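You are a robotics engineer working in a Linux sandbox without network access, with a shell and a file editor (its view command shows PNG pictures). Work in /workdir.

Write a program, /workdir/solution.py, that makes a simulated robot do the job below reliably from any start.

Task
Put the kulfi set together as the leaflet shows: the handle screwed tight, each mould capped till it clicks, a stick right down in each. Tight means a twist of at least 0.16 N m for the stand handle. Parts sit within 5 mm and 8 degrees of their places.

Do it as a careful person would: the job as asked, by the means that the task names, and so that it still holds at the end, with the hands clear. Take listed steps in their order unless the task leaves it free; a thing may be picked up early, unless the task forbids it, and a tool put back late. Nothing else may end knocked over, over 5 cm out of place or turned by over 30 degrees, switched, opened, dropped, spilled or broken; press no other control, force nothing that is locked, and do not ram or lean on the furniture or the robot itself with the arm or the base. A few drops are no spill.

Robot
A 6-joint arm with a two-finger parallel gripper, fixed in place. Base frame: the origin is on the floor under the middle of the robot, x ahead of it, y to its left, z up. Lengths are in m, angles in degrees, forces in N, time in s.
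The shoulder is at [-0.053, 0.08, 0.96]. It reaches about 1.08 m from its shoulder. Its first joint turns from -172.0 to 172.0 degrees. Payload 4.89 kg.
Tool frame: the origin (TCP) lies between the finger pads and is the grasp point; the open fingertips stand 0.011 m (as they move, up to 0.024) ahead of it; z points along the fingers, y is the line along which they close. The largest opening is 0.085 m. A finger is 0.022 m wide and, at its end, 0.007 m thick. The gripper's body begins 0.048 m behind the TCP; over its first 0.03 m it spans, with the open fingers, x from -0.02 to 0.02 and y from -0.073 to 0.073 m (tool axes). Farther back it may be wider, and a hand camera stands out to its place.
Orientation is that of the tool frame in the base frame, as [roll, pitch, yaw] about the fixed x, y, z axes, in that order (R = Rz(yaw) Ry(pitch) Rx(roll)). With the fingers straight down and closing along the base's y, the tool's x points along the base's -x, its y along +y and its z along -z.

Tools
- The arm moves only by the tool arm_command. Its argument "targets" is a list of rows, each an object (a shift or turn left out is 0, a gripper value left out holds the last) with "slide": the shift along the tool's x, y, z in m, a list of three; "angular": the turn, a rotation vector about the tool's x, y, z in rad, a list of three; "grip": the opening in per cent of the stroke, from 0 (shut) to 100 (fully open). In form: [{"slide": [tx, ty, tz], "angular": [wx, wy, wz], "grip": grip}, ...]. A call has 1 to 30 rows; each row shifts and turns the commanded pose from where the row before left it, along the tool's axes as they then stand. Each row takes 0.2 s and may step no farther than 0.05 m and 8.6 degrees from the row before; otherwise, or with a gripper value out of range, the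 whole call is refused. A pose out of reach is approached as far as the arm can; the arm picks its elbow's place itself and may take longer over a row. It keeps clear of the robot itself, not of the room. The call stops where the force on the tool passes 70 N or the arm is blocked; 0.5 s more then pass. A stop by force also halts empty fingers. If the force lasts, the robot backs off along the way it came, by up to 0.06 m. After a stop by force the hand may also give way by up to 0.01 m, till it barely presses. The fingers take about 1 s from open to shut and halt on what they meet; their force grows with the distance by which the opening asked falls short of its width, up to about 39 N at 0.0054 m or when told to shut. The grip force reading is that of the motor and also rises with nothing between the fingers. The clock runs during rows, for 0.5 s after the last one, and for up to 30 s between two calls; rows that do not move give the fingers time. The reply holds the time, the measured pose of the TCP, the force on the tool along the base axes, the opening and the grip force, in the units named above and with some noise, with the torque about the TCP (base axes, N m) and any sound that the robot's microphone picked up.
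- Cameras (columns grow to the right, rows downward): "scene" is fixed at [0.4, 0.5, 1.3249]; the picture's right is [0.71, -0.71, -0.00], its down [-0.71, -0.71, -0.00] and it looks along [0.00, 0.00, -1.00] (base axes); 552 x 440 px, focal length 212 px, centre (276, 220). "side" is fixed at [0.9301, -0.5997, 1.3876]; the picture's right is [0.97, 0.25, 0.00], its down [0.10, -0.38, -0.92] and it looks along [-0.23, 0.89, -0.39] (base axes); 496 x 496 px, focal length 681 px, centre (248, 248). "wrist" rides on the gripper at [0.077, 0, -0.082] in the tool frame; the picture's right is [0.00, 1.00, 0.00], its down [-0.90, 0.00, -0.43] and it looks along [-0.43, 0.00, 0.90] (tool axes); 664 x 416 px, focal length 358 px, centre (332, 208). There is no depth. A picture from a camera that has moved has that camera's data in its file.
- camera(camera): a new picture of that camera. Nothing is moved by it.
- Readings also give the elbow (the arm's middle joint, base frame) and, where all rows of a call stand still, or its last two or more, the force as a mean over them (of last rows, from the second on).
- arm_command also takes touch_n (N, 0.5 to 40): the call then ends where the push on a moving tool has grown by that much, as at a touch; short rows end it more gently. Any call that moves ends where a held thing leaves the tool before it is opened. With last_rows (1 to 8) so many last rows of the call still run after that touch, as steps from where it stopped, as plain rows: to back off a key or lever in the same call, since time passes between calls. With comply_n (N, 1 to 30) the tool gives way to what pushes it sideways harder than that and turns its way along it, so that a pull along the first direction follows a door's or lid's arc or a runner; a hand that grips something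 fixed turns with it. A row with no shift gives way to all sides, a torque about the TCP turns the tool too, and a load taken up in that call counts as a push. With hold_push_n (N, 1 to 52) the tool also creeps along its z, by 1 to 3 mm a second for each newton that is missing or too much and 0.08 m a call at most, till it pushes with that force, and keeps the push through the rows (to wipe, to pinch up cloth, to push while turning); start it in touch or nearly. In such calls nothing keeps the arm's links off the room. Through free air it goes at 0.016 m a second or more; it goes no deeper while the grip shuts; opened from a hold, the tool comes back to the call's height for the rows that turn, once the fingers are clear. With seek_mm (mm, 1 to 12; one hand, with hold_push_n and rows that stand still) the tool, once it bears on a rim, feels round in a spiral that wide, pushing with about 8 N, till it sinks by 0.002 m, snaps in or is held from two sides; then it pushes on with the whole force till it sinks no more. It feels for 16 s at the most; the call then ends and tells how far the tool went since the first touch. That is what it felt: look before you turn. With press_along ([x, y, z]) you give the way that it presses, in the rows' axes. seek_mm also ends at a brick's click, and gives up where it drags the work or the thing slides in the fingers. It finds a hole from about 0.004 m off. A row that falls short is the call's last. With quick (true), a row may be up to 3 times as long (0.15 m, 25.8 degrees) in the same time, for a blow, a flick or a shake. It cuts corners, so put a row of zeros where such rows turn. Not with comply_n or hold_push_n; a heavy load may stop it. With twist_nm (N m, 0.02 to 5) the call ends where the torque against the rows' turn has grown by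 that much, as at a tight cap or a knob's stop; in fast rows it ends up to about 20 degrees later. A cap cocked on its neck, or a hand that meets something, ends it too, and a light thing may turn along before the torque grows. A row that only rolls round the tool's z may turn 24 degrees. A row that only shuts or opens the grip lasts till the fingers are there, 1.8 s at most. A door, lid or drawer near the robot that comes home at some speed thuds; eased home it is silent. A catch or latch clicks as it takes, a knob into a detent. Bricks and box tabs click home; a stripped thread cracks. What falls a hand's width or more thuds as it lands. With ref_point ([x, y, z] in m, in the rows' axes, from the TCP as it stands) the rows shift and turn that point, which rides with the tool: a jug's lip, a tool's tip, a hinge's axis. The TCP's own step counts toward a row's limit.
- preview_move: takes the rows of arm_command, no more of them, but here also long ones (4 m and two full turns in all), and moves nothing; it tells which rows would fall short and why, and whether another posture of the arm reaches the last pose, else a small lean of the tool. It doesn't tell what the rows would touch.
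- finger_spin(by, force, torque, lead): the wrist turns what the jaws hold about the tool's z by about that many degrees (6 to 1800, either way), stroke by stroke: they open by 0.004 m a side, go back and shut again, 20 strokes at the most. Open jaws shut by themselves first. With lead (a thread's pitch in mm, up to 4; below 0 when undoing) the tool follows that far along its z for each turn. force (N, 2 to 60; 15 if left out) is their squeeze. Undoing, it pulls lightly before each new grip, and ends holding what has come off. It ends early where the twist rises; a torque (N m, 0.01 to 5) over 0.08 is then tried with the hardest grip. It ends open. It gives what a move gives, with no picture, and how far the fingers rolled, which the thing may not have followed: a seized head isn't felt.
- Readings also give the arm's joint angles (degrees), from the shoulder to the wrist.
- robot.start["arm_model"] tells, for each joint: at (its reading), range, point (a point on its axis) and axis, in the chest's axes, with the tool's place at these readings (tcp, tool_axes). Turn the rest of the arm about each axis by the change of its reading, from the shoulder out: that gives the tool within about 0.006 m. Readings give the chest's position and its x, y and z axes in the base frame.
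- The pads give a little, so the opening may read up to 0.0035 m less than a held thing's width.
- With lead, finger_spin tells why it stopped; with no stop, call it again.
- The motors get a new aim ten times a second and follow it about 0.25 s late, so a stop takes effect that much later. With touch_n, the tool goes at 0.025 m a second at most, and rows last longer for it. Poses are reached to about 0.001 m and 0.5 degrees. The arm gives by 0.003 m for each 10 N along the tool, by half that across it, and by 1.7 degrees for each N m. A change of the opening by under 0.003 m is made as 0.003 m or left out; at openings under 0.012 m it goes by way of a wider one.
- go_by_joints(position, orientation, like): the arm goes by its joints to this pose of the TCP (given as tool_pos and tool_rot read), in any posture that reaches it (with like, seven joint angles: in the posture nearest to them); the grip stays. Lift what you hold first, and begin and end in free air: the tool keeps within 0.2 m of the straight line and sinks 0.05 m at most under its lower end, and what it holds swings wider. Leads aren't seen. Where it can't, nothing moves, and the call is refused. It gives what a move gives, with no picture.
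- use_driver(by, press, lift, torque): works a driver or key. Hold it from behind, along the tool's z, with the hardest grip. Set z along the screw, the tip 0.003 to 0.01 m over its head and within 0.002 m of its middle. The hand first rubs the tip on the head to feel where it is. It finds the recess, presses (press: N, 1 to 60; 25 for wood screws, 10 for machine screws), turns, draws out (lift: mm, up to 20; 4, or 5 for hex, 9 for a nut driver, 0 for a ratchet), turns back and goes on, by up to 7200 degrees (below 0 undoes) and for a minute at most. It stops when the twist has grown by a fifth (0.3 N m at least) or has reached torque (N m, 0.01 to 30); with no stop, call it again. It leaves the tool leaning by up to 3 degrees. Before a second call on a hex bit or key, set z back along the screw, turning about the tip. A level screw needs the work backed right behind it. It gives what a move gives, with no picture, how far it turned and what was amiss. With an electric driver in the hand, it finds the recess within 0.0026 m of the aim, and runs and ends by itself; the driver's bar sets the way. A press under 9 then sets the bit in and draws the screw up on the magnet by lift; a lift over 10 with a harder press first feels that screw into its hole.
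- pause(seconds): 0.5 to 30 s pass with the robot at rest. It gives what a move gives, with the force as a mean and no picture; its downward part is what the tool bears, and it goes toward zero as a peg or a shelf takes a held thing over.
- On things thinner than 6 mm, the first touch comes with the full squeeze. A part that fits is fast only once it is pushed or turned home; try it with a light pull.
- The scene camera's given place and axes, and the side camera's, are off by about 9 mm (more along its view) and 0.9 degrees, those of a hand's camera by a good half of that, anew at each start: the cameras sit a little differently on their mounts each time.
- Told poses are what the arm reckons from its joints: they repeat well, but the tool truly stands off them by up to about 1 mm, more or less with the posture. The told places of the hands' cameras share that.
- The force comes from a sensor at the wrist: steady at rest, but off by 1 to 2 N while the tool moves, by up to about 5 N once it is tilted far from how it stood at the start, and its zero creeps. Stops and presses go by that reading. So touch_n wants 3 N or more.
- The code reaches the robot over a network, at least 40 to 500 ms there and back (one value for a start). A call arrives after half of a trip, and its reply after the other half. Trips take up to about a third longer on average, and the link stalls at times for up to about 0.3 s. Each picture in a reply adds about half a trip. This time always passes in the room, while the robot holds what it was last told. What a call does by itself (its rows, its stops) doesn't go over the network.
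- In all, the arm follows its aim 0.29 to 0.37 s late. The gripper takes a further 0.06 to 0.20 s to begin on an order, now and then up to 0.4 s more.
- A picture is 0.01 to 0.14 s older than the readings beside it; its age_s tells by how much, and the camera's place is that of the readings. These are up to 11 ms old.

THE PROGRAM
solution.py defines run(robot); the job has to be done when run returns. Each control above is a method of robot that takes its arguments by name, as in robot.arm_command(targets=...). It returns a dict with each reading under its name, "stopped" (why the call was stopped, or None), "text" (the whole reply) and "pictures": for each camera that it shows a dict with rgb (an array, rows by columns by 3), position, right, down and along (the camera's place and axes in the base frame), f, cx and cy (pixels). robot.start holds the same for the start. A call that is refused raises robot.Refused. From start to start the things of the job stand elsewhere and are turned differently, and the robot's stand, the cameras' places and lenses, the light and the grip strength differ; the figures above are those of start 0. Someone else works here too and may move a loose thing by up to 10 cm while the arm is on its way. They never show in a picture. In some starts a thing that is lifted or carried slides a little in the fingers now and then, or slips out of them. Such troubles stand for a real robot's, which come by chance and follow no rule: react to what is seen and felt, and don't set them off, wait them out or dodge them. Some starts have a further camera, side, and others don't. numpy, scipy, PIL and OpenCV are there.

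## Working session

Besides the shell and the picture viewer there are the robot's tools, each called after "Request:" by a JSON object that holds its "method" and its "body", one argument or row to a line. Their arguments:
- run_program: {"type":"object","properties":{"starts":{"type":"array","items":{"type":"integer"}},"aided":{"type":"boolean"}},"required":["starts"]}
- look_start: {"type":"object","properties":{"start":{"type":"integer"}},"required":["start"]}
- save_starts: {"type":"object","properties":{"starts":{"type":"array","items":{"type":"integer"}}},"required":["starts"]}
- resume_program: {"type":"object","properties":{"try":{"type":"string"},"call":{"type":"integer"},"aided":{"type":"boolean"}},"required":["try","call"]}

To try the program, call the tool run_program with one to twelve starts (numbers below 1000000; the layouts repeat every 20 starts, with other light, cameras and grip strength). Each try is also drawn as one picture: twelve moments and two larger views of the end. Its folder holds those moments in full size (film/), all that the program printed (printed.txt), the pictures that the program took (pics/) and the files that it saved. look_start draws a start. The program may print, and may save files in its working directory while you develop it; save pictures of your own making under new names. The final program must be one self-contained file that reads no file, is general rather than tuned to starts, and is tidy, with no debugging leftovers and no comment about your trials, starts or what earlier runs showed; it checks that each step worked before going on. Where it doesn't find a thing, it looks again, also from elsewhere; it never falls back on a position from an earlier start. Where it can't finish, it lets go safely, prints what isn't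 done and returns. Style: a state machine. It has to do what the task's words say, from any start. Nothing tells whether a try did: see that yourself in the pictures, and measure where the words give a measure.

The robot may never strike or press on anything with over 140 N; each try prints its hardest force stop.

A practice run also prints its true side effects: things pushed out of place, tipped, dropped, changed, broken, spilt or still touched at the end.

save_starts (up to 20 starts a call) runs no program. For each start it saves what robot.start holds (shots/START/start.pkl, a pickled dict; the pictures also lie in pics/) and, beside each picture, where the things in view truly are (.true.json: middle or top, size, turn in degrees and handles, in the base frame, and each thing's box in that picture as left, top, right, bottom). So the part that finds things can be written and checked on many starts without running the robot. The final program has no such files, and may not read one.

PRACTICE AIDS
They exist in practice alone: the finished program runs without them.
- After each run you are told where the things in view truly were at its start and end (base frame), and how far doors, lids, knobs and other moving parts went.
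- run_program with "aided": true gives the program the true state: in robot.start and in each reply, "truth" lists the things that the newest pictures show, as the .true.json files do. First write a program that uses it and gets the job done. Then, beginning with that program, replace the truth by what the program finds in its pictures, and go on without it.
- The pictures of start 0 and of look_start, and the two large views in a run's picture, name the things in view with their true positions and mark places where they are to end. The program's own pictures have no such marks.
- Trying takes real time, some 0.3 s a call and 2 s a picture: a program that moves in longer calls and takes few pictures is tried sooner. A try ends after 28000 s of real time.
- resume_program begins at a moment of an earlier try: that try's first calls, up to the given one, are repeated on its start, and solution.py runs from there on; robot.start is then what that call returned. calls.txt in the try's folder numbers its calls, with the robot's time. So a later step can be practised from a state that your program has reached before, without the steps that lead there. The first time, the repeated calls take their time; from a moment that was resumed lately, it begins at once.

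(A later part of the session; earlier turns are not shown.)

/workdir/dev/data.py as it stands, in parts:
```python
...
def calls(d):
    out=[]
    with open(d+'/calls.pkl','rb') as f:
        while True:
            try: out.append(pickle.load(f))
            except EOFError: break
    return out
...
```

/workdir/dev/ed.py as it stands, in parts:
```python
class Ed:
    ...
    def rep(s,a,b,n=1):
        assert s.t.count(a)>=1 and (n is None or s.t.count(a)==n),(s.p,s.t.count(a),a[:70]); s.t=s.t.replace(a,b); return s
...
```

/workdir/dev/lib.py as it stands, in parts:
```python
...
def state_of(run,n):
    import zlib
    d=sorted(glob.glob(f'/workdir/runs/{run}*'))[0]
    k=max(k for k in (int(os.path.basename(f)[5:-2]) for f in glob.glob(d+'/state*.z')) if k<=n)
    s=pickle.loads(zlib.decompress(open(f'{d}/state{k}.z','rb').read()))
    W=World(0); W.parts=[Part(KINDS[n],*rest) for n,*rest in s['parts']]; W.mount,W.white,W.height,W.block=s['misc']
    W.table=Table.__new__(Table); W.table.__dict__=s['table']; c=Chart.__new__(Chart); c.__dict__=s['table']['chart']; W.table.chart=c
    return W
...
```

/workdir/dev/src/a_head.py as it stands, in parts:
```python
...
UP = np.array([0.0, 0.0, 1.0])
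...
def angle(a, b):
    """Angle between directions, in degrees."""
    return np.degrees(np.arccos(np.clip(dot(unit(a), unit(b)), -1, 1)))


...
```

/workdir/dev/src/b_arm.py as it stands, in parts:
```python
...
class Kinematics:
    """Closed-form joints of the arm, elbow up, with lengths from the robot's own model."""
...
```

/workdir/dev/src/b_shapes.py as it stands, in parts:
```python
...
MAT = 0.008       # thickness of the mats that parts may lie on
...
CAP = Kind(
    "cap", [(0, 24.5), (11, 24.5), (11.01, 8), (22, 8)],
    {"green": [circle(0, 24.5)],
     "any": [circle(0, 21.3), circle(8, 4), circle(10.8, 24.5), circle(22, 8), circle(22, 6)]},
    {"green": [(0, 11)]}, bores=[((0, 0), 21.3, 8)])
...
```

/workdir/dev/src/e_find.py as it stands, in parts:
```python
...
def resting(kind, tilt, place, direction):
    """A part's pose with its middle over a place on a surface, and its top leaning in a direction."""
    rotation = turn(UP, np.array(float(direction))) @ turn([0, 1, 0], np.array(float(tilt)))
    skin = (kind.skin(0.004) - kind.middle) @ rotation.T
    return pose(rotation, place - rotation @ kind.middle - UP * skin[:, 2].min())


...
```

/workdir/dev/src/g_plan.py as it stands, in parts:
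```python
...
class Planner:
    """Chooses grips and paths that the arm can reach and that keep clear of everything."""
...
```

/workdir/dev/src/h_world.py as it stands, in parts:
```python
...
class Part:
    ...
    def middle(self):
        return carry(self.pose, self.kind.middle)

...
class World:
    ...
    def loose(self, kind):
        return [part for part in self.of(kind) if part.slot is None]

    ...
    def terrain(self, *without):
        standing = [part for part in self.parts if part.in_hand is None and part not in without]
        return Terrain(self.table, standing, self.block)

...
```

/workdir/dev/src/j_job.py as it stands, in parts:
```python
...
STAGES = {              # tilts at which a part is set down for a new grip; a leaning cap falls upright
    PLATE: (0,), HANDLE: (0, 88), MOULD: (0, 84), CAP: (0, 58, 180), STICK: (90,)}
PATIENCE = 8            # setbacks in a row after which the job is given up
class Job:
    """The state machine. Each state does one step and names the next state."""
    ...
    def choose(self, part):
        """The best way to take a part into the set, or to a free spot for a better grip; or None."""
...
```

```bash
cd /workdir/dev; cat src/c_view.py src/d_fit.py src/e_find.py; cat t37.py; cat build.py; cat x2.py
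```

```text
# ---------------------------------------------------------------- pictures

def sample(image, pixels):
    """The image's values at any array of pixel places; zero outside of it."""
    flat = np.asarray(pixels, np.float32).reshape(-1, 2)
    count = len(flat)
    flat = np.resize(flat, (count // 1024 + 1, 1024, 2))
    values = cv2.remap(image, flat, None, cv2.INTER_LINEAR)
    return values.reshape(-1, *image.shape[2:])[:count].reshape(pixels.shape[:-1] + image.shape[2:])


def tint(colour, name):
    """How much each pixel of a white-balanced picture has the named colour, from 0 to 1."""
    hue, saturation, value = cv2.split(cv2.cvtColor(colour, cv2.COLOR_RGB2HSV))
    if name == "black":
        return ramp(value, 0.65, 0.45) * ramp(saturation, 0.3, 0.18)
    if name == "steel":
        return ramp(saturation, 0.25, 0.12)
    middle, spread, least, most, light = {
        "green": (115, 30, 0.3, 1, 0.3), "orange": (24, 6, 0.56, 1, 0.3),
        "bamboo": (41, 3.5, 0.28, 0.56, 0.3), "wood": (33, 9, 0.28, 0.58, 0.85)}[name]
    return (ramp(abs(hue - middle), 1.7 * spread, spread) * ramp(saturation, least - 0.08, least)
            * ramp(saturation, most + 0.08, most) * ramp(value, light - 0.15, light))


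def grain(colour, cue):
    """Edge strength at each pixel, as a vector at twice the angle of the edge's normal."""
    if cue == "rim":
        light = cv2.GaussianBlur(np.sqrt(colour.min(2)), (0, 0), 0.9)
        xx, yy, xy = (cv2.Sobel(light, -1, *order, scale=0.25) for order in ((2, 0), (0, 2), (1, 1)))
        return np.dstack([yy - xx, -2 * xy]) * (2.5 * (xx + yy < 0))[..., None]
    red, green, blue = cv2.split(colour)
    if cue == "green":
        layers = [2 * np.maximum(green - np.maximum(red, blue), 0)]
    elif cue == "orange":
        layers = [np.maximum(red - blue, 0)]
    else:
        layers = [np.sqrt(red + green + blue) * 0.8, red - green, (red + green) / 2 - blue]
    field = 0
    for layer in layers:
        layer = cv2.GaussianBlur(layer, (0, 0), 0.6)
        x, y = cv2.Sobel(layer, -1, 1, 0, scale=0.125), cv2.Sobel(layer, -1, 0, 1, scale=0.125)
        field = field + np.dstack([x * x - y * y, 2 * x * y])
    return field / np.sqrt(cv2.magnitude(*cv2.split(field)) + 1e-9)[..., None]


def soften(strength):
    """Edge strength brought into -1 to 1, so that a faint edge counts nearly as much as a bold one."""
    return strength / (abs(strength) + 0.025)


def doubled(direction):
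    x, y = direction[..., 0], direction[..., 1]
    return np.stack([x * x - y * y, 2 * x * y], -1).astype(np.float32)


class View:
    """A picture of the wrist camera with the place it was taken from."""

    def __init__(self, picture, tool, gap):
        self.rgb = np.ascontiguousarray(picture["rgb"][..., :3], np.uint8)
        self.grey = cv2.cvtColor(self.rgb, cv2.COLOR_RGB2GRAY)
        self.focal = picture["f"]
        self.centre = np.array([picture["cx"], picture["cy"]]) - 0.5
        axes = np.column_stack([picture["right"], picture["down"], picture["along"]])
        self.told = pose(Rotation.from_matrix(axes).as_matrix(), picture["position"])
        self.tool, self.gap = tool, gap
        self.mount(np.eye(4))

    def mount(self, correction):
        self.pose = self.told @ correction
        self.eye = self.pose[:3, 3]

    def develop(self, white):
        """Balances the colours and masks the fingers, once the camera is calibrated."""
        self.colour = (self.rgb / white).astype(np.float32)
        self.layers = {}
        clear = np.zeros_like(self.grey)
        clear[2:-2, 2:-2] = 1
        for outline, *sides in hand_slabs(self.gap)[:7]:
            corners = MM * np.array([(x, y, z) for y, z in outline for x in sides])
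            pixels = np.int32(self.project(carry(self.tool, corners)))
            cv2.fillConvexPoly(clear, cv2.convexHull(pixels), 0)
        self.clear = cv2.erode(clear, np.ones((7, 7))).astype(np.float32)

    def layer(self, make, name):
        """A picture derived from this one; the last two are kept."""
        if (make, name) not in self.layers:
            self.layers = {**dict(list(self.layers.items())[-1:]), (make, name): make(self.colour, name)}
        return self.layers[make, name]

    def project(self, points):
        local = (points - self.eye) @ self.pose[:3, :3]
        return self.centre + self.focal * local[..., :2] / np.maximum(local[..., 2:], 0.005)

    def sees(self, points):
        return sample(self.clear, self.project(points)) > 0.99

    def on_level(self, pixels, height):
        flat = (pixels - self.centre) / self.focal
        rays = np.concatenate([flat, np.ones_like(flat[..., :1])], -1) @ self.pose[:3, :3].T
        return self.eye + rays * ((height - self.eye[2]) / np.minimum(rays[..., 2:], -0.05))


def white_of(views):
    """The colour of middling grey in these pictures."""
    pixels = np.concatenate([view.rgb[:250:3, ::3].reshape(-1, 3) for view in views]).astype(float)
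    pixels = pixels[(pixels.min(1) > 40) & (pixels.max(1) < 245)]
    white = pixels.mean(0)
    for _ in range(4):
        balanced = pixels / white
        white = pixels[np.ptp(balanced, axis=1) < 0.12 * balanced.mean(1)].mean(0)
    return white


def calibrate(views, height):
    """The wrist camera's true seat on its mount and the table's height, from the cloth's pattern."""
    sift, matcher = cv2.SIFT_create(900), cv2.BFMatcher()
    features = []
    for view in views:
        view.mount(np.eye(4))
        keys, descriptors = sift.detectAndCompute(view.grey, None)
        features.append((np.array([key.pt for key in keys]).reshape(-1, 2) - 0.25, descriptors))
    pairs = []
    for (a, (at_a, of_a)), (b, (at_b, of_b)) in itertools.combinations(zip(views, features), 2):
        if norm(a.eye - b.eye) > 0.45 or min(len(at_a), len(at_b)) < 20:
            continue
        found = np.array([(m.queryIdx, m.trainIdx) for m, n in matcher.knnMatch(of_a, of_b, k=2)
                          if m.distance < 0.8 * n.distance], int).reshape(-1, 2)
        p, q = at_a[found[:, 0]], at_b[found[:, 1]]
        near = norm(a.on_level(p, height) - b.on_level(q, height)) < 0.06
        if near.sum() >= 15:
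            flat = cv2.findHomography(p[near], q[near], cv2.RANSAC, 1.2)[1].ravel() > 0
            if flat.sum() >= 15:
                pairs.append((a, b, p[near][flat][:120], q[near][flat][:120]))
    if len(pairs) < 4:
        raise Setback("too little of the table was seen to calibrate the camera")

    def correction(x):
        return pose(Rotation.from_rotvec(x[3:6]).as_matrix(), x[:3])

    def misses(x):
        for view in views:
            view.mount(correction(x))
        return np.concatenate([(b.project(a.on_level(p, x[6])) - q).ravel() for a, b, p, q in pairs])

    best = least_squares(misses, [0, 0, 0, 0, 0, 0, height], loss="soft_l1", f_scale=0.4, x_scale=0.01)
    misses(best.x)
    return correction(best.x), best.x[6]


# ---------------------------------------------------------------- fitting a shape to pictures

class EdgeFit:
    """Moves a part's shape until its edges lie on those in the pictures.

    The spread says how far it may shift (mm) along and turn (degrees) about the given axes.
    """

    STEP = 0.5      # pixels between the samples across an edge

    def __init__(self, kind, views, spread, axes, blockers=(), pivot=None):
        self.kind, self.views, self.axes, self.blockers = kind, views, axes, blockers
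        self.pivot = kind.middle if pivot is None else pivot
        self.count = 0      # edge points in view
        self.spread = np.r_[MM * np.array(spread[:3]), np.radians(spread[3:])]
        self.random = np.random.default_rng(0)

    def moved(self, place, x):
        x = x * self.spread
        middle = carry(place, self.pivot)
        rotation = Rotation.from_rotvec(self.axes @ x[3:]).as_matrix()
        return pose(rotation, middle - rotation @ middle + self.axes @ x[:3]) @ place

    def probe(self, place, scale):
        """For each edge point, its shift in pixels with each motion and the edge strength across it."""
        middle = carry(place, self.pivot)
        lines = []
        for view in self.views:
            for cue, points, tangents in self.kind.edges(carry(inverse(place), view.eye)):
                points, tangents = carry(place, points), tangents @ place[:3, :3].T
                keep = view.sees(points)
                for other in self.blockers:
                    local = inverse(other.pose)
                    keep[keep] = ~other.kind.hides(carry(local, points[keep]), carry(local, view.eye))
                points, pixels = points[keep], view.project(points[keep])
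                along = unit(view.project(points + 1e-4 * tangents[keep]) - pixels)
                normals = along[:, ::-1] * [-1, 1]
                motions = [*self.axes.T] + [np.cross(axis, points - middle) for axis in self.axes.T]
                shifts = np.stack([dot(view.project(points + 1e-4 * motion) - pixels, normals)
                                   for motion in motions], -1) * 1e4 * self.spread
                lines.append((view.layer(grain, cue), view.clear, pixels, normals, shifts))
        shifts = np.concatenate([line[-1] for line in lines] or [np.zeros((0, 6))])
        self.count = len(shifts)
        if self.count < 12:
            return None
        reach = min(70, 4 + 2.2 * scale * np.percentile(norm(shifts), 90))
        across = self.STEP * np.arange(-int(reach / self.STEP), int(reach / self.STEP) + 1)
        strength = []
        for field, clear, pixels, normals, _ in lines:
            spots = pixels[:, None] + across[:, None] * normals[:, None]
            strength.append(dot(sample(field, spots), doubled(normals)[:, None]) * sample(clear, spots))
        return shifts, np.concatenate(strength)

    def search(self, shifts, strength, scale):
        """The best motion, by ever narrower random draws on ever sharper edges."""
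        thin = slice(None, None, len(shifts) // 700 + 1)
        shifts, strength = shifts[thin], soften(strength[thin])
        width = strength.shape[1]
        rows = np.arange(len(shifts)) * width
        sway = np.median(norm(shifts))
        best = np.zeros((1, 6))
        for count in (900, 400, 300, 200):
            blur = max(0.6, 0.22 * scale * sway) / self.STEP
            smooth = (ndimage.gaussian_filter1d(strength, blur, mode="constant")
                      - 0.7 * ndimage.gaussian_filter1d(strength, 3 * blur, mode="constant"))
            draws = np.concatenate([best, best[self.random.integers(len(best), size=count)]
                                    + scale * self.random.normal(size=(count, 6))])
            columns = np.clip(draws @ shifts.T / self.STEP + width / 2, 0, width - 1).astype(int)
            scores = smooth.ravel()[rows + columns].mean(1)
            best = draws[np.argsort(-scores * (1 - 0.01 * dot(draws, draws)))[:8]]
            scale *= 0.45
        return best[0]

    def polish(self, shifts, strength, total):
        """Least squares on the nearest strong edges; gives the motion and the share of edges found."""
        left, centre, right = strength[:, :-2], strength[:, 1:-1], strength[:, 2:]
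        weight = soften(centre) * ((centre > left) & (centre >= right) & (centre > 0))
        offset = self.STEP * (np.arange(centre.shape[1]) - centre.shape[1] // 2
                              + (right - left) / np.maximum(2 * (2 * centre - left - right), 1e-9))
        x = np.zeros(6)
        for tolerance in (1.4, 1.1, 0.8, 0.8):
            pull = weight * np.exp(-0.5 * ((offset - (shifts @ x)[:, None]) / tolerance) ** 2)
            chosen = np.arange(len(pull)), pull.argmax(1)
            trust, aim = pull[chosen], offset[chosen]
            weighted = shifts.T * trust ** 2
            x = np.linalg.solve(weighted @ shifts + 2 * np.eye(6), weighted @ aim - 2 * total)
        return x, trust.mean()

    def run(self, place):
        """The fitted pose and its score, from 0 to 1."""
        total, score = np.zeros(6), 0.0
        for scale, coarse in ((1, True), (0.25, True), (0, False), (0, False)):
            probed = self.probe(place, scale)
            if probed is None:
                return place, 0.0
            if coarse:
                x = self.search(*probed, scale)
            else:
                x, score = self.polish(*probed, total)
            place, total = self.moved(place, x), total + x
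        return place, score


# ---------------------------------------------------------------- finding parts on the table

@dataclass(eq=False)
class Rest:
    """A way that a part may rest on a level surface, and how to spot it from above."""
    kind: Kind
    tilt: float         # degrees between its axis and the vertical
    levels: tuple       # mm over the surface at which its outline shows
    cue: str            # the edges that mark it
    colour: str
    spread: tuple       # how far off a first guess may be: mm along and degrees about x, y, z
    least: float        # the lowest score of a fit at which it counts as found

    @property
    def lying(self):
        return 0 < self.tilt < 180


def resting(kind, tilt, place, direction):
    """A part's pose with its middle over a place on a surface, and its top leaning in a direction."""
    rotation = turn(UP, np.array(float(direction))) @ turn([0, 1, 0], np.array(float(tilt)))
    skin = (kind.skin(0.004) - kind.middle) @ rotation.T
    return pose(rotation, place - rotation @ kind.middle - UP * skin[:, 2].min())


RESTS = [
    Rest(STAND, 0, (6,), "any", "steel", (3, 3, 2, 1, 1, 20), 0.38),
    Rest(PLATE, 0, (14,), None, "orange", (4, 4, 5, 6, 6, 20), 0.4),
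    Rest(CAP, 0, (11,), None, "green", (2, 2, 3, 7, 7, 0), 0.45),
    Rest(MOULD, 0, (75,), "rim", None, (2, 2, 3, 1, 1, 0), 0.45),
    Rest(STICK, 0, (60, 90, 120), None, "bamboo", (1.5, 1.5, 2, 1, 1, 0), 0.36),
    Rest(MOULD, 84, (17,), "any", "steel", (3, 2, 2, 0, 3, 5), 0.42),
    Rest(HANDLE, 88, (12,), "any", "black", (2, 2, 2, 0, 3, 4), 0.3),
    Rest(HANDLE, 0, (97,), None, "black", (2, 2, 3, 1, 1, 0), 0.36),
    Rest(STICK, 90, (4,), None, "bamboo", (3, 2, 3, 0, 3, 4), 0.4),
    Rest(CAP, 180, (20,), None, "green", (2, 2, 2, 5, 5, 0), 0.45),
    Rest(CAP, 146, (20,), None, "green", (3, 3, 3, 10, 5, 10), 0.48),
    Rest(CAP, 90, (24,), None, "green", (3, 3, 3, 0, 5, 10), 0.48),
]


def rest_of(kind, place):
    tilt = angle(place[:3, 2], UP)
    return min((rest for rest in RESTS if rest.kind is kind), key=lambda rest: abs(rest.tilt - tilt))


class Chart:
    """A grid over a part of the table, on which pictures are laid as if taken from straight above."""

    def __init__(self, low, size, cell=0.002):
        self.low, self.size, self.cell = np.array(low[:2]), tuple(int(n) for n in size), cell

    @classmethod
    def around(cls, points, margin):
        low, high = points[:, :2].min(0) - margin, points[:, :2].max(0) + margin
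        return cls(low, (high - low) / 0.002)

    def finer(self):
        return Chart(self.low - self.cell / 4, 2 * np.array(self.size), self.cell / 2)

    def blank(self, *depth, dtype=np.float32):
        return np.zeros((*self.size[::-1], *depth), dtype)

    def place(self, column, row, height):
        return np.array([*(self.low + self.cell * np.array([column, row])), height])

    def cells(self, points):
        return (points[..., :2] - self.low) / self.cell

    def index(self, points):
        """Rows and columns of the cells under the points."""
        cells = np.clip(self.cells(points) + 0.5, 0, np.array(self.size) - 1).astype(np.int32)
        return cells[..., 1], cells[..., 0]

    def window(self, view, height):
        """The part of this chart that a view shows, and its place in this chart's arrays."""
        rows, columns = view.grey.shape
        rows, columns = self.index(view.on_level(np.array([[0, 0], [columns, 0], [0, rows], [columns, rows]]), height))
        part = Chart(self.place(columns.min(), rows.min(), 0), (np.ptp(columns) + 1, np.ptp(rows) + 1))
        return part, np.s_[rows.min():rows.max() + 1, columns.min():columns.max() + 1]

    def lay(self, view, image, height):
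        """An image of a view, as it would lie on the level at this height."""
        grid = np.column_stack([[self.cell, 0, 0], [0, self.cell, 0], [*self.low, height] - view.eye])
        lens = np.array([[view.focal, 0, view.centre[0]], [0, view.focal, view.centre[1]], [0, 0, 1]])
        return cv2.warpPerspective(image, lens @ view.pose[:3, :3].T @ grid, self.size,
                                   flags=cv2.INTER_LINEAR | cv2.WARP_INVERSE_MAP)


class Finder:
    """Lists the places where parts may be, from several pictures at once."""

    def __init__(self, views, chart, surfaces):
        self.views, self.chart, self.surfaces = views, chart, surfaces

    def fused(self, rest, surface):
        """Edge grain and colour at a rest's levels, as the mean over the pictures of each cell."""
        count, edges, tinted = self.chart.blank() + 0.6, self.chart.blank(2), self.chart.blank()
        for view, level in itertools.product(self.views, rest.levels):
            height = surface + MM * level
            part, where = self.chart.window(view, height)
            clear = cv2.erode(part.lay(view, view.clear, height), np.ones((3, 3)))
            count[where] += clear
            if rest.colour:
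                tinted[where] += clear * part.lay(view, view.layer(tint, rest.colour), height)
            if rest.cue:
                field = grain(part.finer().lay(view, view.colour, height), rest.cue)
                field /= (cv2.magnitude(*cv2.split(field)) + 0.025)[..., None]
                edges[where] += clear[..., None] * cv2.resize(field, part.size, interpolation=cv2.INTER_AREA)
        return cv2.GaussianBlur(edges / count[..., None], (0, 0), 0.6), tinted / count

    def stencils(self, rest, direction):
        """What the grain and the colour look like round a part that rests this way."""
        kind, place = rest.kind, resting(rest.kind, rest.tilt, np.zeros(3), direction)
        half = int(max(kind.width, kind.length * rest.lying) * 0.6 / self.chart.cell) + 5
        patch = Chart([-half * self.chart.cell] * 2, [2 * half + 1] * 2)
        edges, body = patch.blank(2), patch.blank()
        for cue, points, tangents in kind.edges(carry(inverse(place), np.array([0.001, 0, 5]))):
            points, tangents = carry(place, points), tangents @ place[:3, :3].T
            near = (abs(points[:, 2] - MM * rest.levels[0]) < 0.015) & (cue == rest.cue)
            np.add.at(edges, patch.index(points[near]), -doubled(tangents[near]))
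        skin = kind.skin(0.001)
        if kind is MOULD and rest.lying:    # polished steel shows streaks along its length
            lengthwise = unit(0.1 * unit(skin * [1, 1, 0]) + UP) @ place[:3, :3].T
            np.add.at(edges, patch.index(carry(place, skin)), -0.012 * doubled(lengthwise))
        if kind is HANDLE:                  # only its knob is black
            skin = skin[skin[:, 2] > 0.074]
        body[patch.index(carry(place, skin))] = 1
        rim = cv2.dilate(body, np.ones((7, 7))) - cv2.dilate(body, np.ones((3, 3)))
        return edges / max(norm(edges).sum(), 1e-9), body / body.sum() - 0.5 * rim / rim.sum()

    def candidates(self, rest, count):
        """The likeliest places and directions, best first."""
        best, choice = self.chart.blank(), self.chart.blank()
        for surface in self.surfaces:
            edges, tinted = self.fused(rest, surface)
            for direction in range(0, 360, 8 if rest.lying else 360):
                lines, body = self.stencils(rest, direction)
                score = 0.25 * cv2.filter2D(tinted, -1, body)
                for k in range(2 if rest.cue else 0):
                    score += cv2.filter2D(edges[..., k], -1, lines[..., k])
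                choice[score > best] = direction
                best = np.maximum(best, score)
        apart = int(max(0.6 * rest.kind.width, 0.015) / self.chart.cell)
        for _ in range(count):
            row, column = np.unravel_index(best.argmax(), best.shape)
            if best[row, column] < 0.05:
                return
            yield self.chart.place(column, row, 0), float(choice[row, column])
            cv2.circle(best, (int(column), int(row)), apart, 0, -1)


from lib import *
import types
rng=np.random.default_rng(0)
for run in ['019_start186','019_start194','019_start183','019_start191']:
    W=state_of(run,280); C=calls('/workdir/runs/'+run); K=Kinematics(C[0][2])
    J=Job.__new__(Job); J.world=W; J.kinematics=K; J.tried=collections.Counter(); J.hand=types.SimpleNamespace(planner=lambda *w:Planner(K,W.terrain(*w)))
    for p in W.loose(CAP)[:3]:
        old=p.pose; p.pose=resting(CAP,180,np.r_[p.middle[:2],W.height+MAT],0); t=time.time(); w=J.choose(p)
        print(run,p.middle,w and (round(w.cost,1),'end tilt',round(angle(w.end[:3,2],UP)),[round(angle((q@w.tool)[:3,2],-UP)) for q in (p.pose,w.end)]),round(time.time()-t)); p.pose=old
import glob,sys,re
src=''.join(open(f).read() for f in sorted(glob.glob('/workdir/dev/src/*.py')))
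if 'final' in sys.argv:
    src=''.join(l for l in src.splitlines(True) if not l.rstrip().endswith('# DEV'))
else:
    src+=open('/workdir/dev/rec.py').read()
    for extra in sys.argv[1:]: src+='\n'+open(extra).read()
compile(src,'solution.py','exec'); open('/workdir/solution.py','w').write(src); print(len(src.splitlines()),'lines')
# dev experiment: let parts fall on the way, to see the recovery
import os as _os
_k=int(_os.getcwd().split('start')[-1].split('_')[0]); _rng=np.random.default_rng(_k); _left=collections.Counter(
    [dict(cap=6,stick=3),dict(cap=3,mould=3,stick=2),dict(plate=1,handle=2,cap=4,stick=2)][_k%3])
_offer=Hand.offer
def offer(self,end,seat,support=None):
    part=self.held
    if support and _left[part.kind.name]>0 and _rng.random()<0.6:
        _left[part.kind.name]-=1
        tool=end@inverse(part.in_hand); legs=self.route(self.planner().raised(tool,tool[2,3]+seat.depth+seat.hover),None)
        self.follow(legs[0]); f=_rng.uniform(0,0.85)
        if len(legs)>1: self.follow(legs[1][:max(2,int(f*len(legs[1])))])
        LOG('DROP',part.kind.name,round(f,2))
        self.arm.set_gap(self.arm.gap+0.012); self.robot.pause(seconds=1); self.arm.set_gap(0); self.check_hold()
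    return _offer(self,end,seat,support)
Hand.offer=offer
```

```bash
cd /workdir/dev; export OMP_NUM_THREADS=1 OPENBLAS_NUM_THREADS=1; cat rec.py lib.py ed.py brief.py b2.py; python - <<'E'
from ed import *
with Ed('job') as e: e.rep("CAP: (0, 58, 180)","CAP: (0, 44, 146)")
E
python build.py
cat > t37.py <<'E'
from lib import *
import types
rng=np.random.default_rng(0)
for run in ['019_start186','019_start194','019_start183','019_start191']:
    W=state_of(run,280); C=calls('/workdir/runs/'+run); K=Kinematics(C[0][2])
    J=Job.__new__(Job); J.world=W; J.kinematics=K; J.tried=collections.Counter(); J.hand=types.SimpleNamespace(planner=lambda *w:Planner(K,W.terrain(*w)))
    for p in W.loose(CAP)[:2]:
      for tilt in (180,146):
        old=p.pose; p.pose=resting(CAP,tilt,np.r_[p.middle[:2],W.height+MAT],rng.uniform(0,360)); t=time.time()
        for i in range(4):
            w=J.choose(p)
            print(run,tilt,i,p.middle,w and (round(w.cost,1),w.slot,'end tilt',round(angle(w.end[:3,2],UP)),[round(angle((q@w.tool)[:3,2],-UP)) for q in (p.pose,w.end)]),round(time.time()-t),flush=True)
            if not w or w.slot is not None or w.end[2,2]>0.5: break
            p.pose=w.end
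        p.pose=old
E
python t37.py
```

```text
# ======== DEV ONLY: recording proxy
import pickle as _pickle, time as _time, traceback as _tb
class Recorder:
    def __init__(s, robot):
        s._r=robot; s.start=robot.start; s.Refused=robot.Refused; s._n=0; s._last=robot.start; s.tag=''
        s._log=open('log.txt','w',buffering=1); s._pk=open('calls.pkl','wb')
        _pickle.dump(('start',{},{k:v for k,v in robot.start.items() if k!='pictures'},''),s._pk)
    def log(s,*a): print('   #',*a,file=s._log)
    def __getattr__(s,name):
        f=getattr(s._r,name)
        def call(**kw):
            r=f(**kw); s._n+=1
            d={k:v for k,v in r.items() if k not in('text','pictures')}
            if name=='camera':
                p=dict(list(r['pictures'].values())[0]); p['rgb']=cv2.imencode('.webp',p['rgb'],[cv2.IMWRITE_WEBP_QUALITY,101])[1]; d['picture']=p
                print(s._n,'camera',s.tag,file=s._log)
            elif 'tool_pos' in r:
                s._last=r
                o={k:v for k,v in kw.items() if k!='targets'}
                print(s._n,name[:11],len(kw.get('targets',[])),o or '',r['tool_pos'],'j6',r['joint angles'][6],'F',r['wrist_force'],'Mz',r['moment'][2],'g',r['finger_gap'],r['grasp_force'],'t',r['time'],(r['stopped'] or '')[:110],r.get('heard',''),file=s._log)
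            _pickle.dump((name,kw,d,s.tag),s._pk); s._pk.flush()
            return r
        return call

    def checkpoint(s, job, state):
        import os, zlib
        W=job.world; K={k.name:k for k in COUNTS}
        if s._n==0 and s.start['time']>1 and os.path.exists('/workdir/dev/resume.txt'):
            d=_pickle.loads(zlib.decompress(open(open('/workdir/dev/resume.txt').read().strip(),'rb').read()))
            W.parts=[Part(K[n],*rest) for n,*rest in d['parts']]; W.mount,W.white,W.height,W.block=d['misc']
            W.table=Table.__new__(Table); W.table.__dict__=d['table']; c=Chart.__new__(Chart); c.__dict__=d['table']['chart']; W.table.chart=c
            job.arm.aim,job.arm.grip=d['arm']; job.surveys=1
            job.hand.held=next((p for p in W.parts if p.in_hand is not None),None); job.hand.origin=d['origin']
            job.doubtful=W.parts[d['doubtful']] if d['doubtful'] is not None else None
            return State[d['state']]
        if W.table is not None:
            d=dict(parts=[(p.kind.name,p.pose,p.slot,p.fast,p.in_hand) for p in W.parts],misc=(W.mount,W.white,W.height,W.block),table=W.table.__dict__|{'chart':W.table.chart.__dict__},
                   arm=(job.arm.aim,job.arm.grip),state=state.name,origin=job.hand.origin,doubtful=W.parts.index(job.doubtful) if job.doubtful in W.parts else None)
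            open(f'state{s._n}.z','wb').write(zlib.compress(_pickle.dumps(d),1))
        return state
import sys,glob,pickle,time,os
from data import *
for f in sorted(glob.glob('/workdir/dev/src/*.py')): exec(compile(open(f).read(),f,'exec'))
def rundir(s): return sorted(glob.glob(f'/workdir/runs/*_start{s}'))[-1] if not isinstance(s,str) else '/workdir/runs/'+s
def toolpose(r): return pose(Rotation.from_euler('xyz',r['tool_rot'],degrees=True).as_matrix(),r['tool_pos'])
def load(s,recal=False):
    d=rundir(s); C=calls(d); P=pics(d,C); V=[]
    for p in P:
        v=View(p,toolpose(p['arm']),p['arm']['finger_gap']); v.tag=p['tag']; v.n=p['n']; v.truth=p['truth']; V.append(v)
    f=d+'/cal.pkl'
    if recal or not os.path.exists(f): pickle.dump(calibrate(V,0.76),open(f,'wb'))
    M,h=pickle.load(open(f,'rb'))
    W=white_of([v for v in V if v.tag.startswith('survey')])
    for v in V: v.mount(M); v.develop(W)
    T={}
    for v in V:
        for t in v.truth or []:
            L=T.setdefault(t['name'],[])
            if not any(np.linalg.norm(np.array(t['centre'])-o['centre'])<0.015 for o in L): L.append(t)
    return V,h,T,M,C[0][2]
def patch(v,c,half,s=4,ex=None,ey=None):
    "picture resampled on a plane through c; s px per mm"
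    a=(np.arange(int(2*half*s))+.5)/s-half
    if ex is None: ex,ey=np.array([1.,0,0]),np.array([0,1.,0])
    X=np.asarray(c)+MM*(a[None,:,None]*ex-a[:,None,None]*ey)
    return cv2.remap(v.rgb,v.project(X).astype(np.float32),None,cv2.INTER_CUBIC)

def overlay(v,items,c=None,half=60,zoom=4):
    "crop round c with model edges drawn"
    uv=v.project(np.asarray(c)); hp=half*MM*v.focal/norm(v.eye-c); n=int(half*2*zoom); k=n/(2*hp)
    A=np.array([[k,0,n/2-k*uv[0]],[0,k,n/2-k*uv[1]]]); im=cv2.warpAffine(v.rgb,A,(n,n),flags=cv2.INTER_CUBIC)
    for kind,P in items:
        for cue,p,t in kind.edges(carry(inverse(P),v.eye[None])[0]):
            p=carry(P,p); p=p[v.sees(p)]
            for q in v.project(p)@A[:,:2].T+A[:,2]: cv2.circle(im,(int(q[0]*16),int(q[1]*16)),14,(255,0,255) if cue=='any' else (0,255,255),-1,cv2.LINE_AA,4)
    return im
def mid(kind,P): return carry(P,kind.middle[None])[0]
NAMES={'stand':'kulfi stand','plate':'mould plate','handle':'stand handle','mould':'kulfi mould','cap':'mould cap','stick':'bamboo stick'}
import builtins
builtins.LOG=lambda *a:None
np.set_printoptions(suppress=True,linewidth=250,precision=3)
KINDS={k.name:k for k in COUNTS}
def world_of(s):
    parts,tb,block,h=pickle.load(open(f'/workdir/v/w{s}.pkl','rb')); W=World(h); W.block=block
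    W.parts=[Part(KINDS[n],P,sl) for n,P,sl in parts]
    W.table=Table.__new__(Table); W.table.__dict__=tb; c=Chart.__new__(Chart); c.__dict__=tb['chart']; W.table.chart=c
    return W,Kinematics(pickle.load(open(f'/workdir/shots/{s%20}/start.pkl','rb')))
def run_views(d,recal=False):
    d=sorted(glob.glob(f'/workdir/runs/{d}*'))[0]; C=calls(d); V=[]
    for p in pics(d,C):
        v=View(p,toolpose(p['arm']),p['arm']['finger_gap']); v.n=p['n']; v.truth=p['truth']; v.arm=p['arm']; V.append(v)
    f=d+'/cal.pkl'
    if recal or not os.path.exists(f): pickle.dump(calibrate(V[:18],0.76),open(f,'wb'))
    M,h=pickle.load(open(f,'rb')); W=white_of(V[:18])
    for v in V: v.mount(M); v.develop(W)
    return {v.n:v for v in V},h,C

def state_of(run,n):
    import zlib
    d=sorted(glob.glob(f'/workdir/runs/{run}*'))[0]
    k=max(k for k in (int(os.path.basename(f)[5:-2]) for f in glob.glob(d+'/state*.z')) if k<=n)
    s=pickle.loads(zlib.decompress(open(f'{d}/state{k}.z','rb').read()))
    W=World(0); W.parts=[Part(KINDS[n],*rest) for n,*rest in s['parts']]; W.mount,W.white,W.height,W.block=s['misc']
    W.table=Table.__new__(Table); W.table.__dict__=s['table']; c=Chart.__new__(Chart); c.__dict__=s['table']['chart']; W.table.chart=c
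    return W
def view_of(run,n,W,_c={}):
    d=sorted(glob.glob(f'/workdir/runs/{run}*'))[0]
    if d not in _c: _c.clear(); _c[d]=calls(d)
    C=_c[d]; p=dict(C[n][2]['picture']); p['rgb']=cv2.imdecode(p['rgb'],cv2.IMREAD_COLOR)
    r=next(C[k][2] for k in range(n,-1,-1) if 'tool_pos' in C[k][2])
    v=View(p,toolpose(r),r['finger_gap']); W.develop(v); v.n=n; v.C=C; return v
class Ed:
    def __init__(s,name):
        import glob; s.p=glob.glob(f'/workdir/dev/src/*{name}.py')[0]; s.t=open(s.p).read()
    def rep(s,a,b,n=1):
        assert s.t.count(a)>=1 and (n is None or s.t.count(a)==n),(s.p,s.t.count(a),a[:70]); s.t=s.t.replace(a,b); return s
    def cut(s,a,b,new):
        i=s.t.index(a); j=s.t.index(b,i+1) if b else len(s.t); s.t=s.t[:i]+new+s.t[j:]; return s
    def __enter__(s): return s
    def __exit__(s,e,*a):
        if e is None: open(s.p,'w').write(s.t)
"short account of a run's log"
import sys,glob,re,numpy as np
for d in sorted(glob.glob(f'/workdir/runs/{sys.argv[1]}*')):
    L=open(d+'/log.txt').read().splitlines(); print('==',d[14:]); line=''; n=0; state=''
    def nums(s): return [float(x) for x in re.findall(r'-?\d+\.?\d*(?:e-?\d+)?',s)]
    for l in L:
        if not l.startswith('   #'):
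            n=int(l.split()[0])
            if 'leant' in l or 'thud' in l or 'crack' in l or 'left' in l: line+=f' !!{n}:{l[-90:]}'
            if l.endswith('snap'): line+=' snap%.0f'%nums(l.split(' F ')[1])[2]
            continue
        w=l.split()[1:]
        if w[0]=='STATE':
            if line: print(line)
            state=w[1]; line=f'{n} {state}'
        elif w[0]=='way':
            v=nums(l); line+=f' c{v[3]:.1f} s{l.split("slot ")[1][:1]} w{v[-4]*1000:.0f} p{v[-3]:.0f} t{v[-2]:.0f}>{v[-1]:.0f}'
        elif w[0]=='refit':
            if w[4]=='None': line+=' ?' if w[3]=='1' else ''; continue
            v=nums(l.split(w[4],1)[1]); sc=float(w[4]); mv=np.linalg.norm(v[:3])
            if state not in('SURVEY','RECOVER','CHECK') or sc<.42 or mv>2: line+=f' {w[1][:2]}{sc*100:.0f}'+(f'/{mv:.0f}' if mv>1.5 else '')
        elif w[0]=='held':
            v=nums(l); line+=f' H{max(v[:3])*100:.0f}'+(f'/{np.linalg.norm(v[3:6]):.0f}mm' if np.linalg.norm(v[3:6])>2 else '')+(f'/{np.linalg.norm(v[6:8]):.0f}dg' if np.linalg.norm(v[6:8])>2 else '')
        elif w[0]=='reached': v=nums(l); line+=f' R{v[2]:.0f}' if abs(v[2])>1.5 else ''
        elif w[0]=='lowered': v=nums(l); line+=f' L{v[-1]:.1f}'+('' if 'True' in l else 'untouched')
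        elif w[0]=='search':
            m=re.findall(r'\(([\d.]+), (\d+), array',l); line+=f' [{w[1]} {w[2]}:'+','.join(f'{float(a)*100:.0f}'+(f'@{b}' if int(b)>20 else '') for a,b in m)+']'
        elif w[0]=='calibrated': line+=f' h{float(w[1]):.4f}'
        elif w[0] in('busy','offer'): pass
        else: line+=' <'+' '.join(w)[:150]+'>'
    print(line)
"only the unusual lines of brief"
import subprocess,sys,re
for l in subprocess.run([sys.executable,'/workdir/dev/brief.py',sys.argv[1]],capture_output=True,text=True).stdout.splitlines():
    odd=re.search(r'==|SETBACK|RECOVER|SURVEY|!!|\?|mm|dg| R-?\d|untouched|sN|HANDLE|CHECK|CLICK| L\S+ L|L[2-9]|L\d\d|@| [a-z]{2}[0-3]?\d[ /]|H[0-3]\d',l+' ')
    if odd: print(l[:int(sys.argv[2]) if len(sys.argv)>2 else 260])
2005 lines
019_start186 180 0 [0.555 0.389 0.779] (np.float64(20.7), None, 'end tilt', 146, [25, 9]) 10
019_start186 180 1 [0.431 0.517 0.773] (np.float64(12.6), None, 'end tilt', 44, [61, 41]) 20
019_start186 146 0 [0.555 0.389 0.781] (np.float64(12.8), None, 'end tilt', 44, [56, 46]) 10
019_start186 180 0 [0.521 0.467 0.779] (np.float64(20.4), None, 'end tilt', 146, [25, 9]) 10
019_start186 180 1 [0.836 0.132 0.773] (np.float64(12.3), None, 'end tilt', 44, [46, 56]) 18
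019_start186 146 0 [0.521 0.467 0.781] (np.float64(13.1), None, 'end tilt', 44, [57, 46]) 10
019_start194 180 0 [0.551 0.389 0.779] (np.float64(19.9), None, 'end tilt', 146, [15, 19]) 9
019_start194 180 1 [0.807 0.144 0.774] (np.float64(11.8), None, 'end tilt', 44, [46, 56]) 18
019_start194 146 0 [0.551 0.389 0.782] (np.float64(12.2), None, 'end tilt', 44, [57, 46]) 10
019_start194 180 0 [0.65  0.493 0.779] (np.float64(19.9), None, 'end tilt', 146, [15, 19]) 9
019_start194 180 1 [0.697 0.194 0.774] (np.float64(11.8), None, 'end tilt', 44, [61, 41]) 19
019_start194 146 0 [0.65  0.493 0.782] (np.float64(13.4), None, 'end tilt', 44, [38, 66]) 9
019_start183 180 0 [0.609 0.52  0.779] (np.float64(19.9), None, 'end tilt', 146, [15, 19]) 9
019_start183 180 1 [0.8   0.21  0.774] (np.float64(11.9), None, 'end tilt', 44, [41, 61]) 18
019_start183 146 0 [0.609 0.52  0.782] (np.float64(12.7), None, 'end tilt', 44, [61, 41]) 10
019_start183 180 0 [0.562 0.466 0.779] (np.float64(19.9), None, 'end tilt', 146, [15, 19]) 9
019_start183 180 1 [0.8   0.21  0.774] (np.float64(11.9), None, 'end tilt', 44, [41, 61]) 19
019_start183 146 0 [0.562 0.466 0.782] (np.float64(12.3), None, 'end tilt', 44, [46, 56]) 10
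019_start191 180 0 [0.561 0.353 0.779] (np.float64(19.9), None, 'end tilt', 146, [20, 14]) 10
019_start191 180 1 [0.871 0.092 0.774] (np.float64(11.9), None, 'end tilt', 44, [46, 56]) 19
019_start191 146 0 [0.561 0.353 0.782] (np.float64(12.4), None, 'end tilt', 44, [57, 46]) 10
019_start191 180 0 [0.614 0.302 0.779] (np.float64(19.9), None, 'end tilt', 146, [20, 14]) 10
019_start191 180 1 [0.871 0.092 0.774] (np.float64(11.9), None, 'end tilt', 44, [46, 56]) 19
019_start191 146 0 [0.614 0.302 0.782] (np.float64(12.4), None, 'end tilt', 44, [57, 46]) 10
```

Request:
{"method": "run_program", "body": {
  "starts": [200,201,202,205,206]
}}

```text
start 200: the program ran to its end; ended at 904 s after 451 calls; force stops 0; side effects: none; picture: runs/020_start200/film.png
truly, at the start (base frame, m): kulfi stand middle [0.582, 0.657, 0.796], turned 31.0 degrees; mould plate middle [0.22, 0.87, 0.784], turned 56.0 degrees; kulfi mould middle [0.706, 0.271, 0.805], turned -44.0 degrees; bamboo stick middle [0.305, 0.684, 0.83], turned -46.0 degrees; kulfi mould middle [0.756, 0.323, 0.805], turned -44.0 degrees; bamboo stick middle [0.334, 0.712, 0.83], turned -46.0 degrees; kulfi mould middle [0.824, 0.371, 0.805], turned -160.0 degrees; bamboo stick middle [0.363, 0.74, 0.83], turned -46.0 degrees; kulfi mould middle [0.759, 0.22, 0.805], turned -44.0 degrees; bamboo stick middle [0.332, 0.657, 0.83], turned -46.0 degrees; kulfi mould middle [0.816, 0.249, 0.805], turned 42.0 degrees; bamboo stick middle [0.361, 0.685, 0.83], turned -46.0 degrees; kulfi mould middle [0.935, 0.358, 0.776], turned 139.0 degrees; bamboo stick middle [0.389, 0.712, 0.83], turned -46.0 degrees; stand handle middle [0.403, 0.8, 0.781], turned 5.0 degrees; mould cap middle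 [0.599, 0.374, 0.779], turned -44.0 degrees
truly, at the end (base frame, m): kulfi stand middle [0.582, 0.657, 0.796], turned 31.0 degrees; mould plate middle [0.582, 0.657, 0.811], turned -30.0 degrees; kulfi mould middle [0.638, 0.624, 0.804], turned 58.0 degrees; bamboo stick middle [0.525, 0.623, 0.833], turned -63.0 degrees; kulfi mould middle [0.638, 0.69, 0.804], turned -53.0 degrees; bamboo stick middle [0.582, 0.591, 0.833], turned -63.0 degrees; kulfi mould middle [0.581, 0.721, 0.804], turned -123.0 degrees; bamboo stick middle [0.637, 0.624, 0.834], turned -81.0 degrees; kulfi mould middle [0.582, 0.59, 0.804], turned -19.0 degrees; bamboo stick middle [0.525, 0.688, 0.833], turned -140.0 degrees; kulfi mould middle [0.525, 0.688, 0.804], turned 68.0 degrees; bamboo stick middle [0.581, 0.721, 0.833], turned -22.0 degrees; kulfi mould middle [0.525, 0.623, 0.804], turned 177.0 degrees; bamboo stick middle [0.637, 0.689, 0.834], turned -60.0 degrees; stand handle middle [0.582, 0.657, 0.87], turned -15.0 degrees; mould cap middle [0.638, 0.624, 0.845], turned -58.0 degrees
The kulfi set is put together.

start 201: the program ran to its end; ended at 784 s after 402 calls; force stops 0; side effects: kulfi handle on the floor; picture: runs/020_start201/film.png
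truly, at the start (base frame, m): kulfi stand middle [0.511, 0.68, 0.796], turned -40.0 degrees; mould plate middle [0.164, 0.961, 0.783], turned -34.0 degrees; kulfi mould middle [0.626, 0.346, 0.805], turned -50.0 degrees; bamboo stick middle [0.23, 0.75, 0.83], turned -51.0 degrees; kulfi mould middle [0.681, 0.393, 0.805], turned -50.0 degrees; bamboo stick middle [0.261, 0.775, 0.83], turned -51.0 degrees; kulfi mould middle [0.736, 0.439, 0.805], turned -50.0 degrees; bamboo stick middle [0.293, 0.8, 0.83], turned -51.0 degrees; kulfi mould middle [0.656, 0.264, 0.805], turned -53.0 degrees; bamboo stick middle [0.254, 0.72, 0.83], turned -51.0 degrees; kulfi mould middle [0.73, 0.31, 0.805], turned 74.0 degrees; bamboo stick middle [0.285, 0.745, 0.83], turned -51.0 degrees; kulfi mould middle [0.85, 0.338, 0.776], turned -132.0 degrees; bamboo stick middle [0.316, 0.77, 0.83], turned -51.0 degrees; stand handle middle [0.359, 0.865, 0.777], turned 57.0 degrees; mould cap middle [0.53, 0.459, 0.779], turned -50.0 degrees
truly, at the end (base frame, m): kulfi stand middle [0.511, 0.68, 0.796], turned -40.0 degrees; mould plate middle [0.511, 0.68, 0.811], turned -100.0 degrees; kulfi mould middle [0.626, 0.346, 0.805], turned -50.0 degrees; bamboo stick middle [0.23, 0.75, 0.83], turned -51.0 degrees; kulfi mould middle [0.681, 0.393, 0.805], turned -50.0 degrees; bamboo stick middle [0.261, 0.775, 0.83], turned -51.0 degrees; kulfi mould middle [0.736, 0.439, 0.805], turned -50.0 degrees; bamboo stick middle [0.293, 0.8, 0.83], turned -51.0 degrees; kulfi mould middle [0.656, 0.264, 0.805], turned -53.0 degrees; bamboo stick middle [0.254, 0.72, 0.83], turned -51.0 degrees; kulfi mould middle [0.73, 0.31, 0.805], turned 74.0 degrees; bamboo stick middle [0.285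, 0.745, 0.83], turned -51.0 degrees; kulfi mould middle [0.85, 0.338, 0.776], turned -132.0 degrees; bamboo stick middle [0.316, 0.77, 0.83], turned -51.0 degrees; stand handle middle [0.16, 0.547, 0.013], turned 117.0 degrees; mould cap middle [0.53, 0.459, 0.779], turned -50.0 degrees
handle: the handle slipped out of the fingers
Not done: handle, tighten, mould, cap, stick

start 202: the program ran to its end; ended at 818 s after 449 calls; force stops 0; side effects: none; picture: runs/020_start202/film.png
truly, at the start (base frame, m): kulfi stand middle [0.494, 0.773, 0.796], turned -140.0 degrees; mould plate middle [0.117, 0.976, 0.784], turned -178.0 degrees; kulfi mould middle [0.614, 0.416, 0.805], turned -115.0 degrees; bamboo stick middle [0.221, 0.808, 0.83], turned -47.0 degrees; kulfi mould middle [0.689, 0.489, 0.805], turned -46.0 degrees; bamboo stick middle [0.25, 0.835, 0.83], turned -47.0 degrees; kulfi mould middle [0.741, 0.54, 0.805], turned -46.0 degrees; bamboo stick middle [0.279, 0.862, 0.83], turned -47.0 degrees; kulfi mould middle [0.689, 0.386, 0.805], turned -46.0 degrees; bamboo stick middle [0.247, 0.78, 0.83], turned -47.0 degrees; kulfi mould middle [0.741, 0.436, 0.805], turned -46.0 degrees; bamboo stick middle [0.276, 0.807, 0.83], turned -47.0 degrees; kulfi mould middle [0.833, 0.489, 0.805], turned -130.0 degrees; bamboo stick middle [0.305, 0.834, 0.83], turned -47.0 degrees; stand handle middle [0.374, 0.921, 0.778], turned 108.0 degrees; mould cap middle [0.499, 0.519, 0.778], turned 28.0 degrees
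truly, at the end (base frame, m): kulfi stand middle [0.484, 0.752, 0.796], turned -139.0 degrees; mould plate middle [0.484, 0.753, 0.811], turned 102.0 degrees; kulfi mould middle [0.498, 0.688, 0.804], turned -79.0 degrees; bamboo stick middle [0.434, 0.708, 0.833], turned -55.0 degrees; kulfi mould middle [0.547, 0.732, 0.804], turned 60.0 degrees; bamboo stick middle [0.498, 0.688, 0.834], turned -59.0 degrees; kulfi mould middle [0.471, 0.816, 0.804], turned -81.0 degrees; bamboo stick middle [0.547, 0.731, 0.834], turned -13.0 degrees; kulfi mould middle [0.533, 0.797, 0.804], turned 8.0 degrees; bamboo stick middle [0.423, 0.772, 0.833], turned -118.0 degrees; kulfi mould middle [0.422, 0.772, 0.804], turned -46.0 degrees; bamboo stick middle [0.47, 0.815, 0.833], turned -44.0 degrees; kulfi mould middle [0.435, 0.707, 0.804], turned -109.0 degrees; bamboo stick middle [0.532, 0.796, 0.833], turned -53.0 degrees; stand handle middle [0.484, 0.752, 0.87], turned -9.0 degrees; mould cap middle [0.547, 0.732, 0.845], turned -88.0 degrees
The kulfi set is put together.

start 205: the program ran to its end; ended at 885 s after 457 calls; force stops 0; side effects: none; picture: runs/020_start205/film.png
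truly, at the start (base frame, m): kulfi stand middle [0.391, 0.742, 0.796], turned -34.0 degrees; mould plate middle [-0.024, 0.965, 0.781], turned 120.0 degrees; kulfi mould middle [0.537, 0.37, 0.805], turned -162.0 degrees; bamboo stick middle [0.099, 0.779, 0.83], turned -45.0 degrees; kulfi mould middle [0.579, 0.474, 0.805], turned -40.0 degrees; bamboo stick middle [0.127, 0.808, 0.83], turned -45.0 degrees; kulfi mould middle [0.626, 0.53, 0.805], turned -40.0 degrees; bamboo stick middle [0.155, 0.836, 0.83], turned -45.0 degrees; kulfi mould middle [0.612, 0.348, 0.805], turned 56.0 degrees; bamboo stick middle [0.125, 0.752, 0.83], turned -45.0 degrees; kulfi mould middle [0.636, 0.427, 0.805], turned -40.0 degrees; bamboo stick middle [0.154, 0.781, 0.83], turned -45.0 degrees; kulfi mould middle [0.67, 0.486, 0.805], turned 45.0 degrees; bamboo stick middle [0.182, 0.809, 0.83], turned -45.0 degrees; stand handle middle [0.208, 0.943, 0.778], turned -33.0 degrees; mould cap middle [0.377, 0.506, 0.777], turned 61.0 degrees
truly, at the end (base frame, m): kulfi stand middle [0.391, 0.742, 0.796], turned -34.0 degrees; mould plate middle [0.392, 0.742, 0.811], turned 86.0 degrees; kulfi mould middle [0.332, 0.713, 0.804], turned -116.0 degrees; bamboo stick middle [0.386, 0.675, 0.833], turned -67.0 degrees; kulfi mould middle [0.451, 0.77, 0.804], turned -60.0 degrees; bamboo stick middle [0.332, 0.712, 0.833], turned -61.0 degrees; kulfi mould middle [0.396, 0.807, 0.804], turned -90.0 degrees; bamboo stick middle [0.337, 0.779, 0.833], turned -73.0 degrees; kulfi mould middle [0.387, 0.676, 0.804], turned 118.0 degrees; bamboo stick middle [0.446, 0.706, 0.833], turned -132.0 degrees; kulfi mould middle [0.446, 0.706, 0.804], turned 40.0 degrees; bamboo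 stick middle [0.45, 0.77, 0.833], turned -67.0 degrees; kulfi mould middle [0.337, 0.779, 0.804], turned 23.0 degrees; bamboo stick middle [0.396, 0.807, 0.833], turned -55.0 degrees; stand handle middle [0.391, 0.742, 0.87], turned -103.0 degrees; mould cap middle [0.337, 0.779, 0.845], turned 152.0 degrees
handle: the handle can't be set down as it is held
The kulfi set is put together.

start 206: the program ran to its end; ended at 851 s after 417 calls; force stops 0; side effects: none; picture: runs/020_start206/film.png
truly, at the start (base frame, m): kulfi stand middle [0.475, 0.659, 0.796], turned -31.0 degrees; mould plate middle [0.121, 0.926, 0.787], turned -158.0 degrees; kulfi mould middle [0.639, 0.349, 0.805], turned 173.0 degrees; bamboo stick middle [0.213, 0.767, 0.83], turned -45.0 degrees; kulfi mould middle [0.713, 0.38, 0.805], turned -46.0 degrees; bamboo stick middle [0.241, 0.795, 0.83], turned -45.0 degrees; kulfi mould middle [0.74, 0.477, 0.805], turned 172.0 degrees; bamboo stick middle [0.269, 0.823, 0.83], turned -45.0 degrees; kulfi mould middle [0.678, 0.262, 0.805], turned -6.0 degrees; bamboo stick middle [0.24, 0.74, 0.83], turned -45.0 degrees; kulfi mould middle [0.816, 0.329, 0.777], turned 73.0 degrees; bamboo stick middle [0.268, 0.768, 0.83], turned -45.0 degrees; kulfi mould middle [0.78, 0.411, 0.805], turned -45.0 degrees; bamboo stick middle [0.296, 0.797, 0.83], turned -45.0 degrees; stand handle middle [0.345, 0.838, 0.781], turned 80.0 degrees; mould cap middle [0.521, 0.466, 0.779], turned -45.0 degrees
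truly, at the end (base frame, m): kulfi stand middle [0.475, 0.659, 0.796], turned -31.0 degrees; mould plate middle [0.476, 0.658, 0.811], turned 149.0 degrees; kulfi mould middle [0.476, 0.722, 0.804], turned 107.0 degrees; bamboo stick middle [0.418, 0.623, 0.834], turned -63.0 degrees; kulfi mould middle [0.418, 0.691, 0.804], turned -54.0 degrees; bamboo stick middle [0.474, 0.59, 0.833], turned -69.0 degrees; kulfi mould middle [0.534, 0.69, 0.804], turned 178.0 degrees; bamboo stick middle [0.419, 0.69, 0.833], turned -69.0 degrees; kulfi mould middle [0.417, 0.624, 0.804], turned 12.0 degrees; bamboo stick middle [0.532, 0.624, 0.834], turned -131.0 degrees; kulfi mould middle [0.474, 0.591, 0.804], turned -92.0 degrees; bamboo stick middle [0.476, 0.722, 0.833], turned -56.0 degrees; kulfi mould middle [0.533, 0.625, 0.804], turned 8.0 degrees; bamboo stick middle [0.534, 0.69, 0.834], turned -62.0 degrees; stand handle middle [0.475, 0.659, 0.87], turned -141.0 degrees; mould cap middle [0.533, 0.625, 0.845], turned -76.0 degrees
The kulfi set is put together.
```

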